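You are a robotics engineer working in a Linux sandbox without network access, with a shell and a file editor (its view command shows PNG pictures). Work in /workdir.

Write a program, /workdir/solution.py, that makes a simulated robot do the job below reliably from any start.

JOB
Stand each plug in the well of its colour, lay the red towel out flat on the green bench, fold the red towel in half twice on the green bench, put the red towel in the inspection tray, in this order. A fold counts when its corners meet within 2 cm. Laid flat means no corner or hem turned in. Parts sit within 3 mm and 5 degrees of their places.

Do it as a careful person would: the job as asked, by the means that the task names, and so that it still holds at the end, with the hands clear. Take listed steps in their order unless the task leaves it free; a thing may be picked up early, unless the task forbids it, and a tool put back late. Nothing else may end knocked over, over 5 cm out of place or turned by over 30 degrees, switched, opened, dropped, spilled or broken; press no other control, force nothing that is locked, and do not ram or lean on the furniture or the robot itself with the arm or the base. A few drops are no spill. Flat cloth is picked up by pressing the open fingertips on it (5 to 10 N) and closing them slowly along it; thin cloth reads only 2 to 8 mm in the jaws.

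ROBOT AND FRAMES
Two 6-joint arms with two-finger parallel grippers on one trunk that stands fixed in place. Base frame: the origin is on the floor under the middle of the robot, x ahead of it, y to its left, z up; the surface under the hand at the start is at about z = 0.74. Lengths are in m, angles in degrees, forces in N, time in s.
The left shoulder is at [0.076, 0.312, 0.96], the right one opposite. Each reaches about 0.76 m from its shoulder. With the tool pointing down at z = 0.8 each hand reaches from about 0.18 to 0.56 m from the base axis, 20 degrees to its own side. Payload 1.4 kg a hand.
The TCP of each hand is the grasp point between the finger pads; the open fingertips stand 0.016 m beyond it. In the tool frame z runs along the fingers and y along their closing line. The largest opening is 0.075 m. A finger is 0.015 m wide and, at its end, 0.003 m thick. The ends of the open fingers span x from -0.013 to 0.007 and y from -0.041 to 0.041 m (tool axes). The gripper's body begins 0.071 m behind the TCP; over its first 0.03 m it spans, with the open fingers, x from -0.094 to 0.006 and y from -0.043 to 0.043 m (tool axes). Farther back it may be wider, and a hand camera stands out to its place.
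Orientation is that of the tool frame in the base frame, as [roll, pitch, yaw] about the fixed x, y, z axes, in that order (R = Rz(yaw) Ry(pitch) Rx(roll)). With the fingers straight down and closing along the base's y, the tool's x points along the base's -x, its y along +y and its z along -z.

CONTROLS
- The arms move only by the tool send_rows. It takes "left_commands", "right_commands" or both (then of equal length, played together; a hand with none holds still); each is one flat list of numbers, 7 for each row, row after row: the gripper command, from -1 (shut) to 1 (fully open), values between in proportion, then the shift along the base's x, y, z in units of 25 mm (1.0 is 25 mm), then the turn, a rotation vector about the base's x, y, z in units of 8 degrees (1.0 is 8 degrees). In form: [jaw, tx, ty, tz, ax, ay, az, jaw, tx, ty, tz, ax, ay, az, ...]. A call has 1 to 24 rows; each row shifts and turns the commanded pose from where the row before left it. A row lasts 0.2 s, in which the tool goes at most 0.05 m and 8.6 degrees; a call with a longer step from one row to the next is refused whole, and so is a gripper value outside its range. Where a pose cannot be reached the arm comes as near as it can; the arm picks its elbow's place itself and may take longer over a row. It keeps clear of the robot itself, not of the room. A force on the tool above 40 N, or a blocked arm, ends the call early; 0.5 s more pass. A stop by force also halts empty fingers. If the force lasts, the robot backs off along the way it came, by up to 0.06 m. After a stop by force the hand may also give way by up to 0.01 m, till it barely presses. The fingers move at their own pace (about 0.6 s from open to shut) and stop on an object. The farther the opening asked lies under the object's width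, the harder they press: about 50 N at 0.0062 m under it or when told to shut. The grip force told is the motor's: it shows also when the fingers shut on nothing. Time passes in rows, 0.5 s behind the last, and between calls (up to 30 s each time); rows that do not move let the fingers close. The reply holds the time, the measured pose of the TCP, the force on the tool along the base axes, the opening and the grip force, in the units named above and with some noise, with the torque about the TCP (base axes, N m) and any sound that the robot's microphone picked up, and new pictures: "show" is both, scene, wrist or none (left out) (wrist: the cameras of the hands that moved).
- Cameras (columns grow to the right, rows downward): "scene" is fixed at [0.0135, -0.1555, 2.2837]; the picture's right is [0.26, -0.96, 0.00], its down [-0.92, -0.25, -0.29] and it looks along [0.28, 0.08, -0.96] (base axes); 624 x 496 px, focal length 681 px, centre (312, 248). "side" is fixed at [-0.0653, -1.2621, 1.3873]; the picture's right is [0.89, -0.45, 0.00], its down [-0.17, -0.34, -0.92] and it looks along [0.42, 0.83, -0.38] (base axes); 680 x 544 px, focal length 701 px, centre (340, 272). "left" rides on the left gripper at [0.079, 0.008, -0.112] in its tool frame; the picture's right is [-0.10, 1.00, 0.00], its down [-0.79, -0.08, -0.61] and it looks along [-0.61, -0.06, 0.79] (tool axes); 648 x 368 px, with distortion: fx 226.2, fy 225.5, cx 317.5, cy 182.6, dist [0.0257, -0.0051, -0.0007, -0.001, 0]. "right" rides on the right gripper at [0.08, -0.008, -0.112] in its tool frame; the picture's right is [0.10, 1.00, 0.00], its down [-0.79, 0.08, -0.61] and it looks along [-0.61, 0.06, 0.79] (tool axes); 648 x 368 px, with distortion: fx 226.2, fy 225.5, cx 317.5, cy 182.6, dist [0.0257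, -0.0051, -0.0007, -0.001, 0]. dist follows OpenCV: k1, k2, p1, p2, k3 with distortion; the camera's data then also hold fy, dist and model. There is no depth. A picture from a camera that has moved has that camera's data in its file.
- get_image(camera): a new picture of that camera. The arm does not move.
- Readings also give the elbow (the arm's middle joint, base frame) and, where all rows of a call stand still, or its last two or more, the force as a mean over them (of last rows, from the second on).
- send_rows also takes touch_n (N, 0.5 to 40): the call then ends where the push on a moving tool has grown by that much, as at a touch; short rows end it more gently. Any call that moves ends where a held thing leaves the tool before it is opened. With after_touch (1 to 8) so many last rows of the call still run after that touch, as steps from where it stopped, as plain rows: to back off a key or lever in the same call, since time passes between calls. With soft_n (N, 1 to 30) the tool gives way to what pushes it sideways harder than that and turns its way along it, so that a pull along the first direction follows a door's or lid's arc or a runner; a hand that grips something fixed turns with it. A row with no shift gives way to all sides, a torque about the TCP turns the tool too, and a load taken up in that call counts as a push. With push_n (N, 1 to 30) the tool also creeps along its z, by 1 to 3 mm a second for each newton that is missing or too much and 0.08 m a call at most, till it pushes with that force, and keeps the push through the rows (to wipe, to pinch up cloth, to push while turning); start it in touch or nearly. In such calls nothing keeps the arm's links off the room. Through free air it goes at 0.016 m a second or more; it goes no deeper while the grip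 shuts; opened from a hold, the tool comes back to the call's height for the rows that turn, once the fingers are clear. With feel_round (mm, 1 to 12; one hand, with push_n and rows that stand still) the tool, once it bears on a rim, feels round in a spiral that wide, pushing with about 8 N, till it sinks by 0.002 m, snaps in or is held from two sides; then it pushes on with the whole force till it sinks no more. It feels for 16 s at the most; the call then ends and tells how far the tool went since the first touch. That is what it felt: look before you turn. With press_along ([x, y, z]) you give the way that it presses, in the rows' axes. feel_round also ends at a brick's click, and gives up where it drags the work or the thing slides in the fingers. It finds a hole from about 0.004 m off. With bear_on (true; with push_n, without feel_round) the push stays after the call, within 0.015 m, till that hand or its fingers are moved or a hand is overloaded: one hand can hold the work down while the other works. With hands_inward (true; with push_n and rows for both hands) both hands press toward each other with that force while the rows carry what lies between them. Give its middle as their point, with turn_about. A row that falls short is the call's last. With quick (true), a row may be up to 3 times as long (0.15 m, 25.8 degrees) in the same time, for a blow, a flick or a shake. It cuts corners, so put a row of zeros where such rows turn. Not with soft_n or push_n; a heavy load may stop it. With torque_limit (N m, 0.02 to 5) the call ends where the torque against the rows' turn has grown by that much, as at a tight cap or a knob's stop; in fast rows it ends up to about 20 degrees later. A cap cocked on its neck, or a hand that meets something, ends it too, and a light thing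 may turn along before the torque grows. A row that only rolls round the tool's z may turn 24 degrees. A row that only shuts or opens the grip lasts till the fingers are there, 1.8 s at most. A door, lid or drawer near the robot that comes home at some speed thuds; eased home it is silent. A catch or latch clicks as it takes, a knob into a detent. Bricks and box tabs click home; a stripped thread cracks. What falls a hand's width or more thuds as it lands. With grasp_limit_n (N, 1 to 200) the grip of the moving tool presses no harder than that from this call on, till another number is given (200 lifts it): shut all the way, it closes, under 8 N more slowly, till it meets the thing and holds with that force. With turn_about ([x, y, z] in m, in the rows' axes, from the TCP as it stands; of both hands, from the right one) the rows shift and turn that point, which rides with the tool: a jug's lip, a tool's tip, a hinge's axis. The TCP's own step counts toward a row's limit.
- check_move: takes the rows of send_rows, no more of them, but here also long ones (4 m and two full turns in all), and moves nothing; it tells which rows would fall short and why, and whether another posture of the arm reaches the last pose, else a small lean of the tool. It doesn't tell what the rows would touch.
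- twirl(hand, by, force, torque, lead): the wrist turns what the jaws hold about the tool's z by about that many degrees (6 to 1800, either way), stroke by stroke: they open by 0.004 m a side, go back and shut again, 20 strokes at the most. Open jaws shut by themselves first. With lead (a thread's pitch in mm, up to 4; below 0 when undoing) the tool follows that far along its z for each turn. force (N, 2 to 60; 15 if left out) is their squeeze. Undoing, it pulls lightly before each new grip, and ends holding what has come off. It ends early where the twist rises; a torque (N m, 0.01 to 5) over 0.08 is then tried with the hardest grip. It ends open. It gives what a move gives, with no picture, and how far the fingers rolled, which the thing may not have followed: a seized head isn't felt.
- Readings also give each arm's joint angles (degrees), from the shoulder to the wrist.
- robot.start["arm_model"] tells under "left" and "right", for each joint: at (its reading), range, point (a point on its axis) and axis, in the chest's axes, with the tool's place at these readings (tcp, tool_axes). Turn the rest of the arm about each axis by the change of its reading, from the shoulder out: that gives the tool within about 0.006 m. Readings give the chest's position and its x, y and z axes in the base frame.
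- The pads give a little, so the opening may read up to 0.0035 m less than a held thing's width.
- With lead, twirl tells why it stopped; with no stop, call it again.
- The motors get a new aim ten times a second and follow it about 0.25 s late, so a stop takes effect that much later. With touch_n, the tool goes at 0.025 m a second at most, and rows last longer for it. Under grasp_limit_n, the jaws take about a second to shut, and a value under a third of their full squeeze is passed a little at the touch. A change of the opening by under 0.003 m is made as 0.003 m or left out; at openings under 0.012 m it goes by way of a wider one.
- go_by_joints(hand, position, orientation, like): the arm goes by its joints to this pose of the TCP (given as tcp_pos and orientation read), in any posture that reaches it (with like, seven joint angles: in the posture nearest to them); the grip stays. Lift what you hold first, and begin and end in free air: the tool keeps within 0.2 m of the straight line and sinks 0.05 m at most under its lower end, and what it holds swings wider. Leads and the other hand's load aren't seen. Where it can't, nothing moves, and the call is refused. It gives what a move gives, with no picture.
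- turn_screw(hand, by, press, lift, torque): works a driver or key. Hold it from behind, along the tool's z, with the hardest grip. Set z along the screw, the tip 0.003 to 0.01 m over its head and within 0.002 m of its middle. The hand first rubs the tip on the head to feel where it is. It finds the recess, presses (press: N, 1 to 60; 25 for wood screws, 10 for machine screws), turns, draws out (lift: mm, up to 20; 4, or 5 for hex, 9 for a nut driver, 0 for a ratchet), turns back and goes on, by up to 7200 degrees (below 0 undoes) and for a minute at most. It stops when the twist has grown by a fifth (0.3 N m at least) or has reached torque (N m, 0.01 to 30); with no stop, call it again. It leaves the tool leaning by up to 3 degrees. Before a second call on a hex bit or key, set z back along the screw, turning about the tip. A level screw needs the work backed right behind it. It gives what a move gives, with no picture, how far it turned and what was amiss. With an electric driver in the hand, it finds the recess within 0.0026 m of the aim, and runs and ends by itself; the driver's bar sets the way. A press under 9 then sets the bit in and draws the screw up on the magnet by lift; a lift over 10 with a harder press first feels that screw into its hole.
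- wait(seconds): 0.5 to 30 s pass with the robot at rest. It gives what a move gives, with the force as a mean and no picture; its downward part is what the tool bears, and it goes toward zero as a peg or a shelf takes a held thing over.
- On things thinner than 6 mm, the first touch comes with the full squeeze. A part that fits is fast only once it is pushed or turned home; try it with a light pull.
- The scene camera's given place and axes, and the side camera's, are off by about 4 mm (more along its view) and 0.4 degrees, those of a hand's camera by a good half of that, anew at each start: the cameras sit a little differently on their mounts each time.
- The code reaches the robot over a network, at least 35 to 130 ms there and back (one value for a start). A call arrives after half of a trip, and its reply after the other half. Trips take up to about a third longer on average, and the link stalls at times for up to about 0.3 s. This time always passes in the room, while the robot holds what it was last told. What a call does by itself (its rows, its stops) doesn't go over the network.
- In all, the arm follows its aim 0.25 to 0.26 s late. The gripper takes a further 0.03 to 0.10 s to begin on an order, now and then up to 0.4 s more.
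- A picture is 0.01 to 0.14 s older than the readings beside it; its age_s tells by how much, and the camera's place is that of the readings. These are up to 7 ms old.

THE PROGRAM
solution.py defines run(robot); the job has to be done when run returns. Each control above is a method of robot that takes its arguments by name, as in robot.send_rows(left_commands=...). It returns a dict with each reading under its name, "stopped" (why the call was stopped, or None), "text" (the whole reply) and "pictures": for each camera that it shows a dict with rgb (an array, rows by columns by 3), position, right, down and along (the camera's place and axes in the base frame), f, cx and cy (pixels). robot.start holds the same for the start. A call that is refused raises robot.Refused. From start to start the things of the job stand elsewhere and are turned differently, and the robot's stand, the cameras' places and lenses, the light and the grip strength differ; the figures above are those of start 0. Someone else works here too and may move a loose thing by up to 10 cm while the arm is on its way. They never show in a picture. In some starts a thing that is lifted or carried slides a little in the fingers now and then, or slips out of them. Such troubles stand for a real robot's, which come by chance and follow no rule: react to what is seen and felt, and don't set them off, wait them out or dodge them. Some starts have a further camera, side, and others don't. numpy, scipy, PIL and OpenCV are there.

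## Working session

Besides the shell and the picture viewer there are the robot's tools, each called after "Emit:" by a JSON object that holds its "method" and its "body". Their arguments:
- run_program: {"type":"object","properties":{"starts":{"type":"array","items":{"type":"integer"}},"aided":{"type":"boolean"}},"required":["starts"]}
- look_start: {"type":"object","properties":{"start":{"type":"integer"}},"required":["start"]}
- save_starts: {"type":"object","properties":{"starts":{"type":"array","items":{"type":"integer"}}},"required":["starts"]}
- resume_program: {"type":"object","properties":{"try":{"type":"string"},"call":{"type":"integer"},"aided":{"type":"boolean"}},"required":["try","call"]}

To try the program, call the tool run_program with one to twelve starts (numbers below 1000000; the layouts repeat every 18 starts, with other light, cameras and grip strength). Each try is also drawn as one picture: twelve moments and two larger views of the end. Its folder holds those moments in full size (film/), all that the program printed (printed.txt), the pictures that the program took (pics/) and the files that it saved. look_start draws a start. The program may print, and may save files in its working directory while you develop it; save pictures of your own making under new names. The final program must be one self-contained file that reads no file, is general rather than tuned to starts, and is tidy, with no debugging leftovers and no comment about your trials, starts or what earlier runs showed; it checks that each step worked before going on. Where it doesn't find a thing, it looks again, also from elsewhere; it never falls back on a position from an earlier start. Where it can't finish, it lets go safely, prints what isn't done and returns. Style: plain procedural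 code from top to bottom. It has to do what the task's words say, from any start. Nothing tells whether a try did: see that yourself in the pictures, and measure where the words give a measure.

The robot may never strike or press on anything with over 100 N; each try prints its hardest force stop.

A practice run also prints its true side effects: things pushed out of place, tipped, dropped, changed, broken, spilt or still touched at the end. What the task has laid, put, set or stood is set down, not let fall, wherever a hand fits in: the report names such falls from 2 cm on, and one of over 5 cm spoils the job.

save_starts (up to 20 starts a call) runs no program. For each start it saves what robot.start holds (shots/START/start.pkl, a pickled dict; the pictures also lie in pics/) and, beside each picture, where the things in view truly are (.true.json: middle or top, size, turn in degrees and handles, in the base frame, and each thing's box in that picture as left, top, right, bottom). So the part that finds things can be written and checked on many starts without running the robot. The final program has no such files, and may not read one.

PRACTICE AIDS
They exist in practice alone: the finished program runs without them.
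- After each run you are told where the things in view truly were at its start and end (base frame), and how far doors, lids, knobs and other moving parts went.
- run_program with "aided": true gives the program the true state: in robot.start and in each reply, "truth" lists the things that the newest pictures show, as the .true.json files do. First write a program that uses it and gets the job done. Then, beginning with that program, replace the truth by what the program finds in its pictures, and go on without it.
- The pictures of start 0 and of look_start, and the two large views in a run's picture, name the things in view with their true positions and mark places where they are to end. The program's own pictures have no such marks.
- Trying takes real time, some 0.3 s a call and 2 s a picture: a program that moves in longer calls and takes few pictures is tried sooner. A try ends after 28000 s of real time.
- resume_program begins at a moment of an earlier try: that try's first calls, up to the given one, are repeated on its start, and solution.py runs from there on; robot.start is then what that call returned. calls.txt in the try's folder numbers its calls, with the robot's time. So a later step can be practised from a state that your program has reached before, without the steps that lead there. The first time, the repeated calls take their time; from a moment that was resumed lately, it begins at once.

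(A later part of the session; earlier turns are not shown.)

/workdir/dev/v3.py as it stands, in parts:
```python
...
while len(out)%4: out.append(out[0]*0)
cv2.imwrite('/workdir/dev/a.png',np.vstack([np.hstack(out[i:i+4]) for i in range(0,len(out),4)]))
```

```bash
cd /workdir; cat src/70_cloth_moves.py; cat dev/devtools.py | head -120
```

```text
# ---------------------------------------------------------------- handling cloth

def wrapped(angle):
    return (angle + np.pi) % (2 * np.pi) - np.pi


def tip(job, hand):
    place, axes = pose(job, hand)
    return place + TIP * axes[:, 2]


def tool_yaw(axes):
    return heading(axes[:, 1]) - np.pi / 2


def ground_place(point, axes):
    """Where the TCP is when the lowest part of the fingertips is at this point."""
    return point - axes @ [np.interp(axes[2, 0], [-0.15, 0.15], [0.006, -0.010]), 0, TIP]


def elbow_is_bent(q, axes):
    """A straight arm reads forces badly; the less the hand leans, the more easily it can bend the elbow by leaning."""
    return np.degrees(q[2]) > np.interp(-axes[2, 2], [0.3, 0.75, 1.0], [34, 48, 58])


def pinch_holds(job, around, hand, spots, leans=(0, 12, 24, 36, 46, 54, -15, -30)):
    """Ways for a hand to pinch cloth, the best first. Each spot gives a point, the heading that the jaws close along,
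    their opening and a cost."""
    holds = []
    on_bench = [spot for spot in spots
                if np.all((np.abs(spot.point) + np.abs(direction(spot.closing)) * spot.opening / 2)[:2] < BENCH_HALF - 0.004)]
    for spot, side in itertools.product(on_bench, (-90, 90)):
        yaw, ways = spot.closing + np.radians(side), []
        for lean in leans:
            axes = tool_axes(yaw, np.radians(lean))
            place = ground_place(spot.point + 0.003 * EZ, axes)
            cost = pose_cost(job, around, hand, place, axes) + (lean / 18) ** 2 + spot.cost
            cost += 5 * (not elbow_is_bent(motor_joints(job, hand, place + 0.03 * EZ, axes), axes))
            ways.append(Record(**{**vars(spot), "cost": cost}, hand=hand, yaw=yaw, axes=axes))
        holds.append(min(ways, key=lambda way: way.cost))
    return sorted((hold for hold in holds if hold.cost < np.inf), key=lambda hold: hold.cost)


def corner_holds(job, around, hand, corner):
    """Ways to pinch the very tip of a corner: one finger pins it, the other sweeps it up from the bench."""
    spots = []
    for turn in np.radians([0, -22, 22, -45, 45]):
        closing = direction(heading(corner.inward) + turn)
        spots.append(Record(point=corner.tip + 0.023 * corner.inward + (0.007 * abs(turn) - 0.015) * closing,
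                            closing=heading(closing), opening=0.030, cost=(turn / 0.6) ** 2, corner=corner))
    return pinch_holds(job, around, hand, spots)


def dipped(axes, inward, dip):
    """These axes, tipped so that the outer finger is the lower one; or the inner finger, if the dip is negative."""
    return rotation(np.cross(inward, EZ) * dip) @ axes


def press(job, poses, push):
    """Bring the fingertips of one hand or of both from close above to these poses, and press them down."""
    above = {hand: [(place + 0.02 * EZ, axes)] for hand, (place, axes) in poses.items()}
    move(job, above, speed=0.08, rest=1)
    for hand in poses:
        settle(job, hand, *above[hand][0])
        if length(pose(job, hand)[0] - above[hand][0][0]) > 0.025:
            raise Trouble("the %s hand cannot get to the towel" % hand)
    move(job, {hand: [(place + 0.001 * EZ, axes)] for hand, (place, axes) in poses.items()}, speed=0.04, touch_n=TOUCH)
    send(job, {hand: [[jaw(job, hand), 0, 0, 0, 0, 0, 0]] * 4 for hand in poses}, push_n=push, press_along=[0, 0, -1])


def rub(job, creeps, opening, squeeze=FULL_SQUEEZE):
    """Close or open the jaws slowly while the fingertips press on the cloth; each hand creeps with them by so much
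    for each unit that they close."""
    for hand in creeps:
        job.arms[hand].opening, job.arms[hand].least_width = opening, -1.0
    for _ in range(4):
        now = max(job.reply[hand + "_grip_width"] for hand in creeps)
        widths = np.r_[np.arange(now, max(opening, 0.0125), 0.012 if opening > now else -0.006), [opening] * (1 if opening > now else 3)]
        rows = {hand: [[2 * width / FULL_OPEN - 1, *job.frame @ creep * -opened / 0.025, 0, 0, 0]
                       for width, opened in zip(widths[1:], np.diff(widths))] for hand, creep in creeps.items()}
        if send(job, rows, push_n=FIRM_PUSH, press_along=[0, 0, -1], grasp_limit_n=squeeze) or now < 0.0125:
            break
    [state(job, hand, "pinched", tip(job, hand)) for hand in creeps]  #DEV


def rise(job, hands, by):
    move(job, {hand: [(pose(job, hand)[0] + by * EZ, pose(job, hand)[1])] for hand in hands}, speed=0.05, rest=1)


def pinch(job, hand, place, axes, creep):
    """Pinch up some cloth firmly. True if the hand has some."""
    press(job, {hand: (place, axes)}, FIRM_PUSH)
    rub(job, {hand: creep}, 0.0)
    rise(job, [hand], 0.015)
    job.arms[hand].least_width = CLOTH_LEAST / 2 if job.reply[hand + "_grip_width"] > CLOTH_LEAST else -1.0
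    return is_holding(job, hand)


def take_corner(job, hold, top_first=False):
    """Look at the place of a hold from close by, as it may have moved, and pinch it; after a miss, a little farther in.
    With both fingers on the cloth, they take only the top one of two corners."""
    hand, corner, offset, closing = hold.hand, Record(**vars(hold.corner)), hold.point - hold.corner.tip, direction(hold.closing)
    tries = [(0.019, 0.030, 0.0)] * top_first + [(farther, 0.030 + farther / 2, 0.04) for farther in (0.0, 0.003, 0.008, 0.015)]
    for attempt, (farther, opening, dip) in enumerate(tries):
        axes = dipped(hold.axes, closing, dip)
        place = ground_place(corner.tip + offset + farther * corner.inward, axes)
        job.arms[hand].opening = opening
        travel(job, hand, place + 0.07 * EZ, axes, height=0.06 if attempt else 0.10, rest=1)
        view = hand_view(job, hand)
        moved = corner_shift(view, corner)
        note("corner moved", moved)  #DEV
        if moved is None:
            return False
        corner.tip = corner.tip + moved
        if pinch(job, hand, place + moved - at_height(drift(job, hand, view), 0.0), axes, 0.6 * closing):
            hold.point = corner.tip + offset + farther * corner.inward
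            return True
    return False


def body_height(job, hand, q):
    """How far the arm and the hand, but for its fingers, stay above the bench."""
    middles, radii = arm_balls(job, hand, q, 0.01)
    return (middles[:, 2] - radii)[10:].min()


def eased(job, hand, point, axes):
    """The pose with the fingertips at this point, leant from these axes no more than the arm's reach asks; or None."""
    across = np.cross(direction(heading(point - arm_base(job, hand))), EZ)
    leans = [across * lean for lean in range(-72, 125, 4)] + [job.frame[1] * lean for lean in range(4, 45, 4)]
    for lean in sorted(leans, key=length):
        leant = rotation(np.radians(lean)) @ axes
        q = motor_joints(job, hand, point - TIP * leant[:, 2], leant)
        if slack(q) > 4 and elbow_is_bent(q, leant) and room(job, hand, q, 0.01) > 0.008 and body_height(job, hand, q) > 0.012:
            return point - TIP * leant[:, 2], leant
    return None


def upright(job, hand, point, yaw=None):
    """A key for tip_paths: the fingers point down at this point, and are turned as near to a yaw as the wrist allows."""
    out = heading(point - arm_base(job, hand))
    return np.asarray(point, float), tool_axes(out if yaw is None else out + np.clip(wrapped(yaw - out), -1.9, 1.9))


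def arms_meet(job, joints):
    """Whether two arms with shut jaws come too close while they go in step through these joint angles."""
    return len(joints) == 2 and any(arm_gap(*(arm_balls(job, hand, q, 0.01) for hand, q in zip(joints, qs))) < 0.003
                                    for qs in zip(*joints.values()))


def tip_paths(job, keys, starts=None):
    """Poses that lead the fingertips of hands in step and in straight lines through keys (a point and the wanted axes);
    None if that cannot be done."""
    stops = {}
    for hand in keys:
        poses = [starts[hand] if starts else pose(job, hand)] + [eased(job, hand, *key) for key in keys[hand]]
        if any(stop is None for stop in poses):
            return None
        stops[hand] = np.array([np.r_[place + TIP * axes[:, 2], motor_joints(job, hand, place, axes)] for place, axes in poses])
    if arms_meet(job, {hand: rows[1:, 3:] for hand, rows in stops.items()}):
        return None
    spans = np.max([np.maximum(length(steps[:, :3]) / 0.029, np.abs(steps[:, 3:]).max(1) / 0.13)
                    for steps in (np.diff(rows, axis=0) for rows in stops.values())], 0)
    paths = {hand: [eased(job, hand, row[:3], true_pose(job, hand, row[3:])[1])
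                    for a, b, span in zip(rows, rows[1:], spans) for row in np.linspace(a, b, 2 + int(span))[1:]]
             for hand, rows in stops.items()}
    if any(step is None for path in paths.values() for step in path):
        return None
    return None if arms_meet(job, {hand: [motor_joints(job, hand, *step) for step in paths[hand]] for hand in paths}) else paths


def pursue(job, paths, **options):
    """Lead hands along paths. Cloth that settles in the jaws stops the call as if it were lost; go on from there."""
    for _ in range(5):
        if move(job, paths, **options) or "left the tool" not in job.reply["stopped"]:
            return
        done = np.argmin(np.sum([[length(place - pose(job, hand)[0]) for place, _ in paths[hand]] for hand in paths], 0))
        paths = {hand: path[done:] for hand, path in paths.items()}


def lead(job, keys, **options):
    paths = tip_paths(job, keys)
    if paths is None:
        raise Trouble("the towel cannot be led that way")
    pursue(job, paths, **options)


def set_down(job):
    """Let go of the towel well inside the bench, where it cannot slide off the edge."""
    tips = {hand: tip(job, hand) for hand in HANDS if is_holding(job, hand)}
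    inward = max([-0.15 - point[0] for point in tips.values()] + [0.0])
    paths = inward and tip_paths(job, {hand: [(at_height(point + inward * EX, max(point[2], 0.08)), pose(job, hand)[1])]
                                       for hand, point in tips.items()})
    try:
        if paths:
            pursue(job, paths, speed=0.10)
        let_go(job)
    except Slipped:
        set_down(job)


def let_go(job, hands=HANDS):
    """Lower what the hands hold to the bench, open the jaws gently and rise clear of the cloth."""
    for hand in hands:
        if is_holding(job, hand) and tip(job, hand)[2] > 0.06:
            go_vertically(job, hand, 0.05)
    shut = [hand for hand in hands if job.reply[hand + "_grip_width"] < 0.015]
    if shut:
        set_jaws(job, shut, 0.03, rows=3)
    for hand in hands:
        if tip(job, hand)[2] < 0.09:
            go_vertically(job, hand, 0.10)


def go_vertically(job, hand, height):
    place, axes = pose(job, hand)
    goal = at_height(tip(job, hand), height)
    move(job, tip_paths(job, {hand: [(goal, axes)]}) or {hand: [(goal - TIP * axes[:, 2], axes)]}, speed=0.08)


import pickle, os, sys, time
DEV = Record(n=0, notes=None, truth=None, truth0=None, calls=0, force=False, skip=(), last=None, cap=100000, side=False, wrist=False, t0=time.time())
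def note(*a):
    if DEV.notes is None:
        DEV.notes = open('notes.txt', 'w') if os.path.exists('calls.txt') or '/runs/' in os.getcwd() else sys.stdout
    with np.printoptions(precision=3, suppress=True, linewidth=200):
        print('[%d]' % DEV.calls, *[round(float(x), 4) if isinstance(x, (float, np.floating)) else x for x in a], file=DEV.notes, flush=True)
def dev_view(job, name, view, picture):
    if '/runs/' not in os.getcwd(): return
    DEV.n += 1
    os.makedirs('v', exist_ok=True)
    d = {k: v for k, v in vars(view).items() if k not in ('rgb', 'soft', 'light', 'bench', 'wood', 'red', 'hidden', 'shades')}
    d['png'] = cv2.imencode('.png', np.asarray(picture['rgb'])[..., ::-1])[1]
    d['hid'] = cv2.imencode('.png', (view.hidden > 0.5).astype(np.uint8))[1]; d.pop('gripper', None); d.update(rack=job.rack, leaflet=job.leaflet and vars(job.leaflet), truth0=DEV.truth0)
    d.update(truth=DEV.truth, origin=job.origin, frame=job.frame, calls=DEV.calls, name=name)
    pickle.dump(d, open('v/%03d_%s.pkl' % (DEV.n, name), 'wb'))
    view.tag = DEV.n
class Spy:
    def __init__(s, robot):
        s._r = robot; s.start = robot.start; s.Refused = robot.Refused; DEV.truth = DEV.truth0 = robot.start.get('truth')
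    def __getattr__(s, name):
        f = getattr(s._r, name)
        def g(**kw):
            DEV.calls += 1
            if DEV.calls > DEV.cap: note('CAP'); DEV.cap = 100000; raise Trouble('cap') if False else SystemError('call cap')
            r = f(**kw)
            if r.get('pictures'): DEV.truth = r.get('truth')
            if r.get('stopped') and 'touch' not in r['stopped']: note('STOP', r['stopped'][:110])
            for k in r:
                if 'sound' in k or 'heard' in k: note('SOUND', k, r[k])
            return r
        return g
def true_thing(job, name):
    found = [t for t in DEV.truth or [] if t['name'] == name]
    return found[-1] if found else None
def true_frame(truth, frame):
    b = [t for t in truth if t['name'] == 'green bench' and 'top' in t][0]
    yaw = heading(frame[:, 0]); y = np.radians(b['yaw']); y += np.round((yaw - y) / (np.pi / 2)) * np.pi / 2
    return np.array(b['top']), rotation(EZ * y)
def to_bench(job, p):
    o, f = true_frame(DEV.truth0, job.frame) if DEV.truth0 else (job.origin, job.frame)
    return (np.asarray(p, float) - o) @ f
def checkpoint(job, name):
    note('CHECKPOINT', name, 'call', DEV.calls, 'clock', job.reply.get('clock'))
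    pickle.dump(({k: v for k, v in vars(job).items() if k not in ('robot', 'reply')}, DEV.calls), open('state_%s.pkl' % name, 'wb'))
def restore(robot, path):
    d, DEV.calls = pickle.load(open(path, 'rb'))
    job = Record(robot=robot, **{"free_side": np.zeros(3), **d})
    job.reply = robot.wait(seconds=0.5); DEV.calls = int(open('/workdir/dev/call%d.txt' % start_number()).read())
    for h in HANDS:
        if job.reply[h + '_grip_width'] > 0.015: job.arms[h].opening = job.reply[h + '_grip_width']; job.arms[h].least_width = -1.0
    return job
def state(job, h, tag='', *more):
    r = job.reply; note(tag, h, pose(job, h)[0], 'F', r[h + '_force'], 'w', r[h + '_grip_width'], r[h + '_grip_force'], (r['stopped'] or '')[:16], *more)
def true_plug(job, colour):
    t = true_thing(job, colour + ' setting plug')
    return t and (to_bench(job, t['centre']), t['tilt'])
def check_plug(job, colour, fit, foot=None):
    t = true_plug(job, colour)
    note('  plug', colour, fit and round(float(fit.score), 2), fit and t and (fit.foot + 0.028 * fit.up - t[0]) * 1000, t, fit and np.degrees(np.arccos(fit.up[2])), '' if foot is None else (fit.foot - foot) * 1000)
def check_held(job, hand, colour, view, grip, fit):
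    t = true_plug(job, colour)
    note('  held', colour, 'w', job.reply[hand + '_grip_width'], round(float(fit.score), 2), t and ((view.tool[0] + view.tool[1] @ grip + 0.028 * EZ - t[0]) * 1000, (fit.foot + 0.028 * EZ - t[0]) * 1000, t[1]), 'drift', drift(job, hand, view) * 1000)
def towel_truth(job, tag=''):
    t = true_thing(job, 'red towel')
    if not t: return None
    C = to_bench(job, t['own_corners'])
    note('TOWEL', tag, C.ravel(), 'open', t['lies_open'], 'top', round(t['top_z'] - 0.74, 3), 'gaps', np.array([length(a - b) for a, b in itertools.combinations(C, 2)]).round(3) * 1000)
    return C
def side_shot(job, must=False):
    if not DEV.truth0: return
    if 'side' in job.robot.start['pictures'] or DEV.side: job.robot.get_image(camera='side')
    elif must: job.robot.get_image(camera='scene')
def start_number():
    import re
    return int(re.findall(r'start(\d+)', os.getcwd())[-1])

def about_right(towel, folds):
    return fills_rectangle(towel) and 0.8 < towel.area / TOWEL_SIDE ** 2 * 2 ** folds < 1.15
```

```bash
cd /workdir; for s in 59 80 60 79 71; do echo "=== $s"; awk '/CHECKPOINT turn_half/{f=1} f' runs/118_start$s/notes.txt | grep -E "SHAPE|FOLD|pinched|hover|CHECK|AGAIN|IN TRAY|TOWEL|SLIP|STOP" | head -44 | sed -E 's/F \[[^]]*\]//' | cut -c1-190; done | cut -c1-190 | head -190
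```

```text
=== 59
[237] CHECKPOINT turn_half call 237 clock 418.1
[237] SHAPE 1 0.486 [170.821 175.902 348.229 352.026] 11.1702
[248] STOP stopped in row 3 (left hand): the force on the tool changed by as much as was asked; the commanded pose now li
[256] TOWEL look [-0.32   0.098  0.001 -0.322  0.094  0.003  0.035  0.089  0.009  0.033  0.085  0.005] open 0.51 top 0.014 gaps [  5. 355. 353. 357. 355.   6.]
[257] CHECKPOINT fold_again call 257 clock 455.0
[257] SHAPE 1 0.49 [168.557 175.474 352.094 355.137] 8.4487
[257] FOLD 1 (np.float64(15.032141017121289), [(array([-0.143,  0.248,  0.   ]), -91, 30), (array([-0.145,  0.112,  0.   ]), 89, 30)])
[270] pinched left [-0.141  0.245  0.017]  w 0.0035 26.4  [-0.141  0.237  0.004]
[271] TOWEL pleat [-0.318  0.108  0.001 -0.32   0.106  0.003  0.035  0.098  0.009  0.032  0.094  0.005] open 0.48 top 0.018 gaps [  3. 353. 350. 355. 352.   6.]
[276] hover right [-0.145  0.117  0.027]  w 0.0523 0.0  [-0.145  0.13   0.017] 52.0
[277] TOWEL hover [-0.299  0.125  0.001 -0.301  0.122  0.003  0.005  0.125  0.009  0.003  0.121  0.005] open 0.39 top 0.097 gaps [  4. 304. 302. 306. 304.   6.]
[278] pinched right [-0.145  0.117  0.027]  w 0.0039 24.3  [-0.144  0.129  0.017]
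[279] TOWEL pleat [-0.278  0.115  0.001 -0.277  0.111  0.002 -0.011  0.119  0.009 -0.013  0.115  0.005] open 0.35 top 0.098 gaps [  4. 267. 265. 266. 264.   6.]
[282] TOWEL carried [0.043 0.079 0.043 0.022 0.085 0.044 0.063 0.083 0.047 0.058 0.084 0.041] open 0.08 top 0.206 gaps [22. 21. 16. 41. 36.  8.]
[285] TOWEL carried [-0.142  0.071  0.002 -0.151  0.068  0.001 -0.141  0.073  0.012 -0.139  0.073  0.007] open 0.24 top 0.046 gaps [10. 10.  6. 16. 14.  5.]
[292] TOWEL look [-0.14   0.07   0.002 -0.15   0.068  0.001 -0.14   0.074  0.013 -0.137  0.073  0.008] open 0.26 top 0.016 gaps [10. 12.  7. 17. 16.  6.]
[293] CHECKPOINT turn_quarter call 293 clock 515.4
[293] SHAPE 2 0.248 [172.58  174.509 174.601 181.143] 9.6735
[307] TOWEL look [-0.017  0.08   0.002 -0.013  0.071  0.001 -0.02   0.08   0.013 -0.02   0.082  0.008] open 0.27 top 0.016 gaps [10. 11.  7. 17. 15.  5.]
[308] CHECKPOINT draw_into_tray call 308 clock 542.0
[308] SHAPE 2 0.251 [173.814 175.239 175.743 182.003] 7.155
[308] AGAIN
[309] TOWEL look [-0.017  0.08   0.002 -0.013  0.071  0.001 -0.02   0.08   0.013 -0.02   0.082  0.008] open 0.27 top 0.016 gaps [10. 11.  7. 17. 15.  5.]
[310] CHECKPOINT s310 call 310 clock 542.0
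=== 80
[240] CHECKPOINT turn_half call 240 clock 459.5
[240] SHAPE 1 0.502 [175.581 175.881 353.037 356.014] 6.121
[261] TOWEL look [ 0.027 -0.011  0.001 -0.324 -0.005  0.002 -0.321 -0.007  0.008  0.036 -0.014  0.003] open 0.51 top 0.008 gaps [351. 348.  10.   7. 360. 357.]
[262] CHECKPOINT fold_again call 262 clock 497.4
[262] SHAPE 1 0.501 [173.074 175.612 355.597 355.789] 5.149
[262] FOLD 1 (np.float64(13.50747156222509), [(array([-0.142,  0.152,  0.   ]), -91, 30), (array([-0.145,  0.014,  0.   ]), 89, 30)])
[275] pinched left [-0.138  0.15   0.017]  w 0.0026 28.1  [-0.139  0.141  0.003]
[276] TOWEL pleat [ 0.027  0.002  0.001 -0.321  0.014  0.002 -0.318  0.012  0.008  0.037  0.     0.003] open 0.48 top 0.025 gaps [348. 345.  10.   7. 358. 355.]
[277] pinched left [-0.134  0.148  0.017]  w 0.0424 0.1  [-0.134  0.14   0.004]
[282] TOWEL look [ 0.029 -0.006  0.001 -0.322  0.008  0.002 -0.319  0.007  0.007  0.038 -0.009  0.003] open 0.5 top 0.014 gaps [351. 348.  10.   6. 360. 357.]
[283] CHECKPOINT fold_again call 283 clock 538.4
[283] SHAPE 1 0.487 [173.123 175.089 337.629 356.157] 8.4604
[283] FOLD 1 (np.float64(13.502974984235493), [(array([-0.137,  0.155,  0.   ]), -92, 30), (array([-0.142,  0.018,  0.   ]), 88, 30)])
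[296] pinched left [-0.133  0.154  0.017]  w 0.003 27.1  [-0.133  0.146  0.003]
[297] TOWEL pleat [ 0.029  0.006  0.001 -0.319  0.021  0.002 -0.316  0.019  0.008  0.038  0.004  0.003] open 0.48 top 0.025 gaps [348. 345.   9.   7. 357. 354.]
[302] hover right [-0.142  0.022  0.026]  w 0.0522 0.1  [-0.141  0.035  0.016] 52.0
[303] TOWEL hover [ 0.015  0.027  0.001 -0.304  0.036  0.002 -0.301  0.034  0.007  0.023  0.026  0.003] open 0.4 top 0.097 gaps [319. 316.   8.   6. 327. 324.]
[304] pinched right [-0.142  0.022  0.026]  w 0.004 28.0  [-0.141  0.034  0.016]
[305] TOWEL pleat [-0.014  0.014  0.001 -0.277  0.023  0.002 -0.275  0.023  0.008 -0.009  0.011  0.003] open 0.34 top 0.098 gaps [263. 261.   6.   6. 268. 266.]
[308] TOWEL carried [ 0.054 -0.014  0.042  0.051 -0.023  0.039  0.041 -0.021  0.043  0.066 -0.015  0.043] open 0.08 top 0.204 gaps [10. 15. 12. 11. 17. 26.]
[311] TOWEL carried [-0.136 -0.025  0.003 -0.136 -0.031  0.001 -0.147 -0.034  0.001 -0.136 -0.027  0.009] open 0.24 top 0.043 gaps [ 6. 14.  6. 11.  9. 15.]
[318] TOWEL look [-0.134 -0.025  0.003 -0.134 -0.031  0.001 -0.145 -0.034  0.001 -0.133 -0.027  0.009] open 0.26 top 0.019 gaps [ 6. 14.  6. 11.  9. 16.]
[319] CHECKPOINT turn_quarter call 319 clock 605.7
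[319] SHAPE 2 0.253 [171.92  176.198 179.164 184.117] 8.781
[319] AGAIN
[320] TOWEL look [-0.134 -0.025  0.003 -0.134 -0.031  0.001 -0.145 -0.034  0.001 -0.133 -0.027  0.009] open 0.26 top 0.019 gaps [ 6. 14.  6. 11.  9. 16.]
[321] CHECKPOINT s321 call 321 clock 605.7
=== 60
[227] CHECKPOINT turn_half call 227 clock 416.4
[227] SHAPE 1 0.513 [169.433 185.198 355.304 362.978] 16.0167
[249] TOWEL look [ 0.054 -0.004  0.003  0.039 -0.011  0.001 -0.312  0.025  0.001 -0.298 -0.006  0.001] open 0.52 top 0.016 gaps [ 17. 367. 352. 353. 337.  34.]
[250] CHECKPOINT fold_again call 250 clock 459.0
[250] SHAPE 1 0.511 [169.216 189.195 351.4   358.721] 15.7386
[250] FOLD 1 (np.float64(13.434795487154997), [(array([-0.127,  0.157,  0.   ]), -92, 30), (array([-0.131,  0.014,  0.   ]), 88, 30)])
[262] pinched left [-0.122  0.153  0.018]  w 0.003 28.6  [-0.122  0.145  0.004]
[263] TOWEL pleat [ 0.057  0.026  0.002  0.043  0.018  0.002 -0.307  0.043  0.001 -0.297  0.01   0.001] open 0.48 top 0.023 gaps [ 16. 364. 354. 351. 340.  34.]
[267] hover right [-0.131  0.018  0.026]  w 0.0522 0.0  [-0.131  0.03   0.016] 52.0
[268] TOWEL hover [ 0.038  0.06   0.003  0.025  0.051  0.002 -0.281  0.057  0.001 -0.27   0.024  0.001] open 0.39 top 0.103 gaps [ 16. 319. 310. 306. 296.  35.]
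[269] pinched right [-0.131  0.017  0.025]  w 0.0099 22.5  [-0.131  0.03   0.015]
[270] TOWEL pleat [ 0.027  0.055  0.003  0.012  0.046  0.001 -0.27   0.052  0.001 -0.258  0.02   0.001] open 0.37 top 0.103 gaps [ 18. 297. 287. 282. 271.  34.]
[276] hover right [-0.131  0.024  0.022]  w 0.0579 0.1  [-0.131  0.036  0.013] 52.0
[277] TOWEL hover [ 0.025  0.057  0.003  0.01   0.047  0.001 -0.266  0.054  0.001 -0.255  0.022  0.001] open 0.36 top 0.116 gaps [ 18. 291. 282. 276. 266.  34.]
[278] pinched right [-0.13   0.023  0.023]  w 0.004 28.4  [-0.129  0.036  0.013]
[279] TOWEL pleat [-0.004  0.037  0.002 -0.019  0.032  0.001 -0.237  0.038  0.001 -0.224  0.01   0.001] open 0.3 top 0.116 gaps [ 16. 233. 222. 218. 206.  31.]
[282] TOWEL carried [ 0.106 -0.013  0.051  0.099 -0.016  0.08   0.092 -0.011  0.054  0.109 -0.025  0.071] open 0.1 top 0.211 gaps [30. 14. 24. 27. 16. 28.]
[285] TOWEL carried [-0.048 -0.013  0.003 -0.068 -0.014  0.005 -0.059 -0.006  0.002 -0.07  -0.028  0.015] open 0.24 top 0.058 gaps [20. 13. 29. 12. 17. 28.]
[292] TOWEL look [-0.045 -0.012  0.005 -0.065 -0.014  0.006 -0.057 -0.006  0.003 -0.066 -0.029  0.014] open 0.27 top 0.03 gaps [20. 14. 28. 12. 17. 27.]
[293] CHECKPOINT turn_quarter call 293 clock 536.9
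[293] SHAPE 2 0.262 [172.122 176.468 186.377 193.871] 18.5957
[293] AGAIN
[294] TOWEL look [-0.045 -0.012  0.005 -0.065 -0.014  0.006 -0.057 -0.006  0.003 -0.066 -0.029  0.014] open 0.27 top 0.03 gaps [20. 14. 28. 12. 17. 27.]
[295] CHECKPOINT s295 call 295 clock 536.9
=== 79
[232] CHECKPOINT turn_half call 232 clock 415.0
[232] SHAPE 1 0.486 [166.048 179.074 345.78  355.676] 12.9039
[251] TOWEL look [ 0.02  -0.115  0.001 -0.322 -0.085  0.011 -0.317 -0.104  0.017  0.024 -0.116  0.001] open 0.49 top 0.018 gaps [343. 338.   4.  21. 348. 342.]
[252] CHECKPOINT fold_again call 252 clock 449.8
[252] SHAPE 1 0.494 [173.908 174.591 348.628 355.97 ] 7.7698
[252] FOLD 1 (np.float64(15.355289064934965), [(array([-0.147,  0.052,  0.   ]), -92, 38), (array([-0.15 , -0.086,  0.   ]), 88, 30)])
[263] pinched left [-0.144  0.053  0.017]  w 0.003 28.2  [-0.144  0.042  0.005]
[264] TOWEL pleat [ 0.021 -0.101  0.001 -0.321 -0.069  0.011 -0.318 -0.088  0.017  0.025 -0.103  0.001] open 0.47 top 0.022 gaps [344. 340.   4.  20. 348. 344.]
[268] hover right [-0.15  -0.082  0.026]  w 0.0522 0.0  [-0.149 -0.069  0.016] 52.0
[269] TOWEL hover [ 0.007 -0.07   0.001 -0.308 -0.056  0.011 -0.308 -0.074  0.017  0.011 -0.071  0.001] open 0.39 top 0.094 gaps [315. 315.   4.  19. 320. 319.]
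[270] pinched right [-0.15  -0.083  0.025]  w 0.0 23.8  [-0.15  -0.07   0.015]
[271] TOWEL pleat [ 0.007 -0.07   0.001 -0.308 -0.056  0.011 -0.308 -0.074  0.017  0.011 -0.071  0.001] open 0.39 top 0.094 gaps [315. 315.   4.  19. 320. 319.]
[277] hover right [-0.148 -0.076  0.023]  w 0.058 0.1  [-0.148 -0.063  0.013] 52.0
[278] TOWEL hover [ 0.003 -0.066  0.001 -0.297 -0.053  0.011 -0.297 -0.072  0.016  0.008 -0.066  0.001] open 0.35 top 0.108 gaps [300. 300.   5.  20. 305. 305.]
[279] pinched right [-0.149 -0.076  0.023]  w 0.0 30.6  [-0.149 -0.063  0.013]
[280] TOWEL pleat [ 0.003 -0.066  0.001 -0.296 -0.053  0.011 -0.297 -0.072  0.016  0.008 -0.066  0.001] open 0.35 top 0.109 gaps [299. 300.   5.  20. 304. 305.]
[284] hover right [-0.15  -0.069  0.021]  w 0.064 0.1  [-0.15  -0.057  0.011] 52.0
[285] TOWEL hover [-0.003 -0.062  0.001 -0.29  -0.053  0.01  -0.29  -0.071  0.016  0.001 -0.061  0.001] open 0.31 top 0.118 gaps [287. 288.   4.  19. 291. 292.]
[286] pinched right [-0.15  -0.069  0.02 ]  w 0.0 9.5  [-0.149 -0.056  0.01 ]
[287] TOWEL pleat [-0.003 -0.062  0.001 -0.289 -0.053  0.01  -0.29  -0.071  0.017  0.001 -0.061  0.001] open 0.32 top 0.118 gaps [286. 288.   4.  19. 290. 292.]
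[295] TOWEL look [-0.001 -0.07   0.001 -0.295 -0.057  0.01  -0.294 -0.075  0.017  0.003 -0.07   0.001] open 0.36 top 0.046 gaps [294. 293.   4.  19. 298. 297.]
[296] CHECKPOINT fold_again call 296 clock 517.2
[296] AGAIN
[297] TOWEL look [-0.001 -0.07   0.001 -0.295 -0.057  0.01  -0.294 -0.075  0.017  0.003 -0.07   0.001] open 0.36 top 0.046 gaps [294. 293.   4.  19. 298. 297.]
[298] CHECKPOINT s298 call 298 clock 517.2
=== 71
[278] CHECKPOINT turn_half call 278 clock 507.8
[278] SHAPE 1 0.489 [171.065 173.113 345.952 360.848] 10.8117
[297] TOWEL look [ 0.057  0.094  0.011 -0.279 -0.011  0.005 -0.285 -0.012  0.001  0.054  0.092  0.003] open 0.51 top 0.011 gaps [352. 358.   9.   7. 349. 355.]
[298] CHECKPOINT fold_again call 298 clock 544.4
[298] SHAPE 1 0.484 [168.859 169.918 351.833 358.074] 8.5042
[298] FOLD 1 (np.float64(22.40647891278597), [(array([-0.163,  0.188,  0.   ]), -72, 38), (array([-0.122,  0.061,  0.   ]), 108, 30)])
[311] pinched left [-0.156  0.183  0.017]  w 0.002 25.8  [-0.152  0.173  0.005]
[312] TOWEL pleat [ 0.056  0.102  0.009 -0.281  0.004  0.004 -0.287  0.004  0.001  0.053  0.099  0.001] open 0.48 top 0.023 gaps [351. 357.   9.   7. 347. 353.]
[313] pinched left [-0.151  0.184  0.017]  w 0.0428 0.0  [-0.148  0.174  0.005]
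[319] TOWEL look [ 0.058  0.097  0.013 -0.278 -0.006  0.004 -0.285 -0.007  0.001  0.056  0.094  0.003] open 0.5 top 0.014 gaps [352. 359.  11.   8. 349. 356.]
[320] CHECKPOINT fold_again call 320 clock 577.7
[320] SHAPE 1 0.474 [167.407 170.049 340.016 359.246] 12.9789
[320] FOLD 1 (np.float64(28.31474164044079), [(array([-0.161,  0.187,  0.   ]), -72, 38), (array([-0.119,  0.062,  0.   ]), 108, 30)])
[331] pinched left [-0.152  0.183  0.017]  w 0.0028 28.1  [-0.148  0.173  0.005]
[332] TOWEL pleat [ 0.057  0.1    0.012 -0.28   0.003  0.004 -0.286  0.003  0.001  0.056  0.097  0.003] open 0.47 top 0.029 gaps [351. 357.  10.   7. 349. 355.]
[336] hover right [-0.12   0.066  0.026]  w 0.0522 0.1  [-0.124  0.078  0.016] 52.0
[337] TOWEL hover [ 0.034  0.128  0.006 -0.28   0.02   0.004 -0.287  0.021  0.001  0.03   0.123  0.001] open 0.37 top 0.097 gaps [332. 338.   8.   8. 327. 333.]
[338] pinched right [-0.118  0.066  0.029]  w 0.0 38.0  [-0.122  0.078  0.019]
[339] TOWEL pleat [ 0.033  0.128  0.006 -0.28   0.02   0.004 -0.287  0.021  0.001  0.03   0.123  0.001] open 0.36 top 0.097 gaps [331. 337.   8.   8. 327. 333.]
[345] hover right [-0.122  0.072  0.023]  w 0.058 0.1  [-0.126  0.084  0.013] 52.0
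[346] TOWEL hover [ 0.032  0.13   0.003 -0.277  0.037  0.005 -0.283  0.038  0.001  0.028  0.124  0.001] open 0.31 top 0.117 gaps [323. 328.   7.   7. 317. 323.]
[347] pinched right [-0.121  0.072  0.026]  w 0.0004 0.1  [-0.124  0.084  0.016]
[348] TOWEL pleat [ 0.032  0.13   0.003 -0.277  0.037  0.005 -0.283  0.039  0.001  0.028  0.124  0.001] open 0.31 top 0.117 gaps [323. 328.   7.   7. 317. 322.]
[354] hover right [-0.122  0.078  0.024]  w 0.0644 0.0  [-0.125  0.09   0.014] 52.0
[355] TOWEL hover [ 0.03   0.13   0.002 -0.272  0.041  0.004 -0.278  0.043  0.001  0.026  0.124  0.001] open 0.28 top 0.124 gaps [315. 320.   7.   7. 309. 315.]
[356] pinched right [-0.123  0.078  0.024]  w 0.0 38.9  [-0.127  0.09   0.014]
[357] TOWEL pleat [ 0.03   0.129  0.002 -0.272  0.041  0.004 -0.278  0.043  0.001  0.026  0.124  0.001] open 0.28 top 0.124 gaps [315. 320.   6.   7. 309. 315.]
[365] TOWEL look [ 0.031  0.131  0.007 -0.27   0.04   0.005 -0.278  0.043  0.001  0.026  0.125  0.001] open 0.31 top 0.055 gaps [314. 321.  10.   9. 308. 315.]
[366] CHECKPOINT fold_again call 366 clock 647.1
[366] AGAIN
[367] TOWEL look [ 0.031  0.131  0.007 -0.27   0.04   0.005 -0.278  0.043  0.001  0.026  0.125  0.001] open 0.31 top 0.055 gaps [314. 321.  10.   9. 308. 315.]
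[368] CHECKPOINT s368 call 368 clock 647.1
```

```bash
cd /workdir; for s in 18 28 86; do echo "=== $s"; awk '/CHECKPOINT fold_once/{f=1} f' runs/118_start$s/notes.txt | grep -E "SHAPE|FOLD|pinched|hover|CHECK|AGAIN|IN TRAY|TOWEL|SLIP|STOP" | head -24 | sed -E 's/F \[[^]]*\]//' | cut -c1-190; done | cut -c1-190 | head -80
```

```text
=== 18
[262] CHECKPOINT fold_once call 262 clock 483.4
[262] FOLD 0 (np.float64(0.6671486348505498), [(array([-0.161,  0.227,  0.   ]), -86, 0), (array([-0.141, -0.093,  0.   ]), 94, 0)])
[276] pinched left [-0.162  0.232  0.016]  w 0.0025 26.3  [-0.162  0.232  0.   ]
[276] pinched right [-0.14  -0.099  0.017]  w 0.0025 26.5  [-0.14  -0.099  0.001]
[277] TOWEL pleat [-0.008  0.256  0.001  0.019 -0.091  0.001 -0.3   -0.125  0.001 -0.323  0.226  0.01 ] open 0.9 top 0.015 gaps [348. 480. 317. 321. 466. 352.]
[280] TOWEL carried [ 0.07   0.238  0.034  0.07  -0.108  0.032  0.066 -0.118  0.021  0.058  0.231  0.025] open 0.13 top 0.196 gaps [346. 356.  17.  15. 339. 349.]
[283] TOWEL carried [-0.068  0.24   0.007 -0.063 -0.108  0.006 -0.064 -0.116  0.006 -0.066  0.235  0.001] open 0.51 top 0.024 gaps [348. 356.   8.   8. 343. 351.]
[290] TOWEL look [-0.068  0.24   0.008 -0.063 -0.108  0.006 -0.064 -0.116  0.005 -0.066  0.235  0.001] open 0.51 top 0.011 gaps [348. 356.   9.   8. 343. 351.]
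[291] CHECKPOINT turn_half call 291 clock 546.5
[291] SHAPE 1 0.501 [171.012 175.891 356.945 357.214] 6.1923
[312] TOWEL look [ 0.035 -0.047  0.008 -0.315 -0.047  0.005 -0.324 -0.046  0.005  0.031 -0.049  0.001] open 0.51 top 0.011 gaps [350. 359.   8.   9. 346. 355.]
[313] CHECKPOINT fold_again call 313 clock 590.5
[313] SHAPE 1 0.5 [171.722 174.758 355.891 360.277] 7.1463
[313] FOLD 1 (np.float64(18.037627249663803), [(array([-0.145,  0.113,  0.   ]), -89, 46), (array([-0.142, -0.024,  0.   ]), 91, 24)])
[326] pinched left [-0.141  0.11   0.017]  w 0.0021 26.3  [-0.141  0.097  0.006]
[327] TOWEL pleat [ 0.035 -0.04   0.007 -0.314 -0.034  0.006 -0.322 -0.033  0.005  0.031 -0.042  0.001] open 0.48 top 0.018 gaps [349. 357.   7.   8. 345. 353.]
[328] pinched left [-0.137  0.109  0.017]  w 0.0428 0.1  [-0.136  0.097  0.007]
[334] TOWEL look [ 0.035 -0.043  0.008 -0.316 -0.04   0.005 -0.324 -0.039  0.004  0.031 -0.044  0.001] open 0.49 top 0.015 gaps [351. 359.   8.   8. 347. 355.]
[335] CHECKPOINT fold_again call 335 clock 631.9
[335] SHAPE 1 0.485 [172.666 174.294 335.267 361.169] 10.6132
[335] AGAIN
[336] TOWEL look [ 0.035 -0.043  0.008 -0.316 -0.04   0.005 -0.324 -0.039  0.004  0.031 -0.044  0.001] open 0.49 top 0.015 gaps [351. 359.   8.   8. 347. 355.]
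[337] CHECKPOINT s337 call 337 clock 631.9
=== 28
[217] CHECKPOINT fold_once call 217 clock 373.7
[217] FOLD 0 (np.float64(1.386154084302225), [(array([-0.153,  0.212,  0.   ]), -89, 0), (array([-0.15, -0.11,  0.  ]), 91, 12)])
[231] pinched left [-0.153  0.217  0.018]  w 0.0025 26.3  [-0.153  0.217  0.002]
[231] pinched right [-0.148 -0.107  0.017]  w 0.0023 26.0  [-0.148 -0.103  0.001]
[232] TOWEL pleat [-0.316  0.22   0.001 -0.302 -0.132  0.009  0.012 -0.118  0.004  0.001  0.237  0.006] open 0.91 top 0.015 gaps [352. 471. 317. 314. 477. 355.]
[235] TOWEL carried [ 0.034  0.225  0.023  0.035 -0.12   0.028  0.056 -0.12   0.028  0.07   0.232  0.034] open 0.15 top 0.194 gaps [345. 346.  38.  21. 354. 352.]
[238] TOWEL carried [-0.111  0.23   0.007 -0.122 -0.117  0.014 -0.111 -0.113  0.024 -0.113  0.238  0.011] open 0.51 top 0.024 gaps [347. 343.   9.  15. 355. 351.]
[245] TOWEL look [-0.111  0.229  0.007 -0.122 -0.117  0.014 -0.11  -0.113  0.023 -0.113  0.238  0.011] open 0.52 top 0.023 gaps [346. 342.  10.  16. 355. 351.]
[246] CHECKPOINT turn_half call 246 clock 437.2
[246] SHAPE 1 0.504 [174.88  176.405 354.413 356.316] 7.6239
[267] TOWEL look [ 0.028 -0.021  0.007 -0.321 -0.012  0.013 -0.315 -0.023  0.022  0.036 -0.02   0.011] open 0.51 top 0.022 gaps [349. 343.   9.  15. 357. 351.]
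[268] CHECKPOINT fold_again call 268 clock 480.7
[268] SHAPE 1 0.497 [171.99  175.611 354.748 356.466] 12.9524
[268] FOLD 1 (np.float64(17.620176693381104), [(array([-0.146,  0.136,  0.   ]), -89, 46), (array([-0.142, -0.001,  0.   ]), 91, 24)])
[281] pinched left [-0.143  0.135  0.017]  w 0.0025 25.9  [-0.142  0.123  0.007]
[282] TOWEL pleat [ 0.028 -0.012  0.007 -0.317  0.002  0.014 -0.313 -0.009  0.022  0.036 -0.01   0.011] open 0.48 top 0.023 gaps [345. 341.   9.  14. 353. 349.]
[283] pinched left [-0.138  0.134  0.017]  w 0.0421 0.0  [-0.137  0.121  0.007]
[289] TOWEL look [ 0.029 -0.018  0.007 -0.318 -0.002  0.013 -0.313 -0.013  0.022  0.037 -0.017  0.011] open 0.49 top 0.022 gaps [347. 342.   9.  15. 355. 350.]
[290] CHECKPOINT fold_again call 290 clock 525.9
[290] SHAPE 1 0.484 [172.305 176.419 337.044 355.216] 16.4173
[290] FOLD 1 (np.float64(17.265737783409747), [(array([-0.142,  0.138,  0.   ]), -89, 38), (array([-0.139, -0.   ,  0.   ]), 91, 30)])
[303] pinched left [-0.139  0.134  0.018]  w 0.0025 25.2  [-0.139  0.124  0.006]
[304] TOWEL pleat [ 0.028 -0.009  0.007 -0.315  0.008  0.014 -0.312 -0.004  0.022  0.036 -0.007  0.011] open 0.48 top 0.027 gaps [343. 340.   9.  15. 351. 348.]
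[305] pinched left [-0.134  0.133  0.018]  w 0.0421 0.1  [-0.134  0.122  0.006]
=== 86
[358] CHECKPOINT fold_once call 358 clock 619.1
[358] FOLD 0 (np.float64(2.4016285615755066), [(array([-0.159,  0.225,  0.   ]), 93, 0), (array([-0.144, -0.097,  0.   ]), 93, 22)])
[372] pinched left [-0.158  0.221  0.017]  w 0.0024 23.4  [-0.158  0.221  0.001]
[372] pinched right [-0.143 -0.094  0.018]  w 0.0024 25.5  [-0.143 -0.088  0.003]
[373] TOWEL pleat [-0.286 -0.129  0.001 -0.32   0.224  0.007 -0.002  0.25   0.001  0.016 -0.106  0.001] open 0.89 top 0.024 gaps [355. 474. 303. 319. 471. 356.]
[376] TOWEL carried [ 0.056 -0.12   0.028  0.072  0.233  0.022  0.074  0.242  0.034  0.058 -0.108  0.027] open 0.12 top 0.195 gaps [353. 362.  12.  15. 341. 350.]
[379] TOWEL carried [-0.081 -0.13   0.002 -0.067  0.227  0.001 -0.068  0.237  0.001 -0.066 -0.118  0.001] open 0.5 top 0.026 gaps [357. 367.  19.  10. 345. 355.]
[386] TOWEL look [-0.08  -0.129  0.003 -0.067  0.227  0.001 -0.068  0.237  0.001 -0.066 -0.118  0.001] open 0.5 top 0.016 gaps [356. 366.  18.  10. 345. 355.]
[387] CHECKPOINT turn_half call 387 clock 677.4
[387] SHAPE 1 0.493 [171.284 175.195 346.53  362.854] 17.2153
[387] AGAIN
[388] TOWEL look [-0.08  -0.129  0.003 -0.067  0.227  0.001 -0.068  0.237  0.001 -0.066 -0.118  0.001] open 0.5 top 0.016 gaps [356. 366.  18.  10. 345. 355.]
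[389] CHECKPOINT s389 call 389 clock 677.4
```

```bash
cd /workdir; ls runs/118_start79/pics | tail -32 | tr '\n' ' '; echo; ls runs/118_start71/pics | tail -30 | tr '\n' ' '; echo; ls runs/118_start59/pics | tail -30 | tr '\n' ' '; cat dev/u7.py | head -40; cat dev/variants.py dev/batch_tail.py dev/bb.sh
```

```text
274_right.json 274_right.png 288_scene.json 288_scene.png 289_side.json 289_side.png 292_left.json 292_left.png 295_right.json 295_right.png 301_side.json 301_side.png 307_right.json 307_right.png 309_right.json 309_right.png 316_right.json 316_right.png 318_right.json 318_right.png 323_right.json 323_right.png 326_right.json 326_right.png 334_scene.json 334_scene.png 335_side.json 335_side.png 336_scene.json 336_scene.png 337_side.json 337_side.png 
359_scene.json 359_scene.png 360_side.json 360_side.png 363_left.json 363_left.png 366_right.json 366_right.png 372_side.json 372_side.png 377_right.json 377_right.png 379_right.json 379_right.png 387_right.json 387_right.png 389_right.json 389_right.png 396_right.json 396_right.png 398_right.json 398_right.png 407_scene.json 407_scene.png 408_side.json 408_side.png 409_scene.json 409_scene.png 410_side.json 410_side.png 
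293_side.json 293_side.png 296_left.json 296_left.png 299_right.json 299_right.png 307_side.json 307_side.png 314_right.json 314_right.png 316_right.json 316_right.png 319_side.json 319_side.png 322_side.json 322_side.png 330_scene.json 330_scene.png 331_side.json 331_side.png 334_right.json 334_right.png 345_scene.json 345_scene.png 346_side.json 346_side.png 347_scene.json 347_scene.png 348_side.json 348_side.png import sys; sys.path.insert(0,'/workdir/dev')
from lib import *
import re
def crop(run,call,centre=None,half=0.13,size=300):
    vs=[(f,pickle.load(open(f,'rb'))['calls']) for f in sorted(glob.glob('/workdir/runs/%s/v/*_scene.pkl'%run))]
    f=min(vs,key=lambda v:abs(v[1]-call))[0]; v=load_view(f); t=towel_in(v); c=t.middle
    s=np.linspace(half,-half,size); P=np.stack([c[0]+s[:,None]+0*s,c[1]+s[None]+0*s[:,None],np.full((size,size),0.008)],-1)
    uv=project(v,P).astype(np.float32); im=cv2.remap(v.raw,uv[...,0],uv[...,1],cv2.INTER_CUBIC)
    im=np.clip(im*(150/np.median(im[size//2-20:size//2+20,size//2-20:size//2+20,2])),0,255).astype(np.uint8)
    tt=[x for x in v.truth if x['name']=='red towel']
    if tt:
        job=Record(frame=v.frame,origin=v.origin); DEV.truth0=v.truth0; C=to_bench(job,tt[-1]['own_corners'])
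        for k,p in enumerate(C):
            q=on_plane(v,project(v,p)[None],0.008)[0]; cv2.circle(im,(int((c[1]+half-q[1])/2/half*size),int((c[0]+half-q[0])/2/half*size)),2,[(255,255,0),(0,255,255),(255,0,255),(255,255,255)][k],-1)
    cv2.putText(im,'%s %d'%(run[9:],v.calls),(3,14),0,0.5,(255,255,255),1); return im
if __name__=='__main__':
    ims=[]
    for a in sys.argv[2:]:
        r,c=a.split(':'); ims.append(crop(r if "_" in r else "112_start"+r,int(c),half=float(os.environ.get("H",0.13))))
    sheet(ims,int(sys.argv[1]))
def variants(n):
    DEV.cap, DEV.toss, DEV.wrist = 400, True, True
def toss_plugs(job):
    """dev only: throw the plugs that stand in the towel's way off the bench, by the truth"""
    look_at_bench(job)
    for colour in COLOURS:
        t = true_plug(job, colour)
        if t and t[1] < 15: job.plugs[colour] = Record(foot=at_height(t[0], float(tray_height(job, t[0]))), up=EZ)
    for colour in list(job.plugs):
        plug = job.plugs[colour]
        takes = ways_to_hold(job, surroundings(job, colour), colour, plug.foot, plug.up, HOLDS, range(0, 360, 30))
        job.plugs.pop(colour)
        if not takes or (plug.foot[1] < -0.2 and tray_height(job, plug.foot) == 0): continue
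        hold = min(takes.values(), key=lambda h: h.cost); hand = hold.hand
        place = grip_place(colour, plug.foot, EZ, hold.axes); job.arms[hand].opening = 0.04
        try:
            travel(job, hand, place + 0.08 * EZ, hold.axes)
            move(job, {hand: [(place, hold.axes)]}, rest=1); set_jaws(job, hand, 0.0)
            park(job, hand, away=True); set_jaws(job, hand, 0.04)
        except Trouble as e: note('toss', e)
    job.seated = set(COLOURS)
    job.plugs = {c: Record(foot=well_place(job.rack, c) + WELL_FLOOR * EZ, up=EZ) for c in COLOURS}
_run = run
def run(robot):
    global seat_plugs, unseen_plugs
    n = start_number()
    variants(n)
    if DEV.toss: seat_plugs, unseen_plugs = toss_plugs, lambda job: []
    try: _run(robot)
    except SystemError as e: print(e)
    except Exception:
        import traceback; traceback.print_exc(); note('CRASH', traceback.format_exc()[-600:])
#!/bin/bash
cd /workdir; cat src/*.py dev/devtools.py dev/batch_tail.py dev/variants.py > solution.py; python3 -m py_compile solution.py && wc -l solution.py; python3 -m pyflakes solution.py 2>&1 | head
```

```bash
cd /workdir; cat > dev/m1.py <<'E'
import sys, cv2, numpy as np
cols=int(sys.argv[1]); ims=[]
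for a in sys.argv[2:]:
    r,n=a.split(':'); im=cv2.imread('/workdir/runs/%s/pics/%s.png'%(r if '_' in r else '118_start'+r,n)); im=cv2.resize(im,(648,368)) if im.shape[1]!=648 else im
    cv2.putText(im,a,(3,14),0,0.5,(255,255,255),1); ims.append(im)
while len(ims)%cols: ims.append(ims[0]*0)
cv2.imwrite('/workdir/dev/a.png',np.vstack([np.hstack(ims[i:i+cols]) for i in range(0,len(ims),cols)]))
E
python3 dev/m1.py 3 79:307_right 79:316_right 79:323_right 71:377_right 71:387_right 71:396_right 59:314_right 59:316_right 79:309_right
```

```text
(no output)
```

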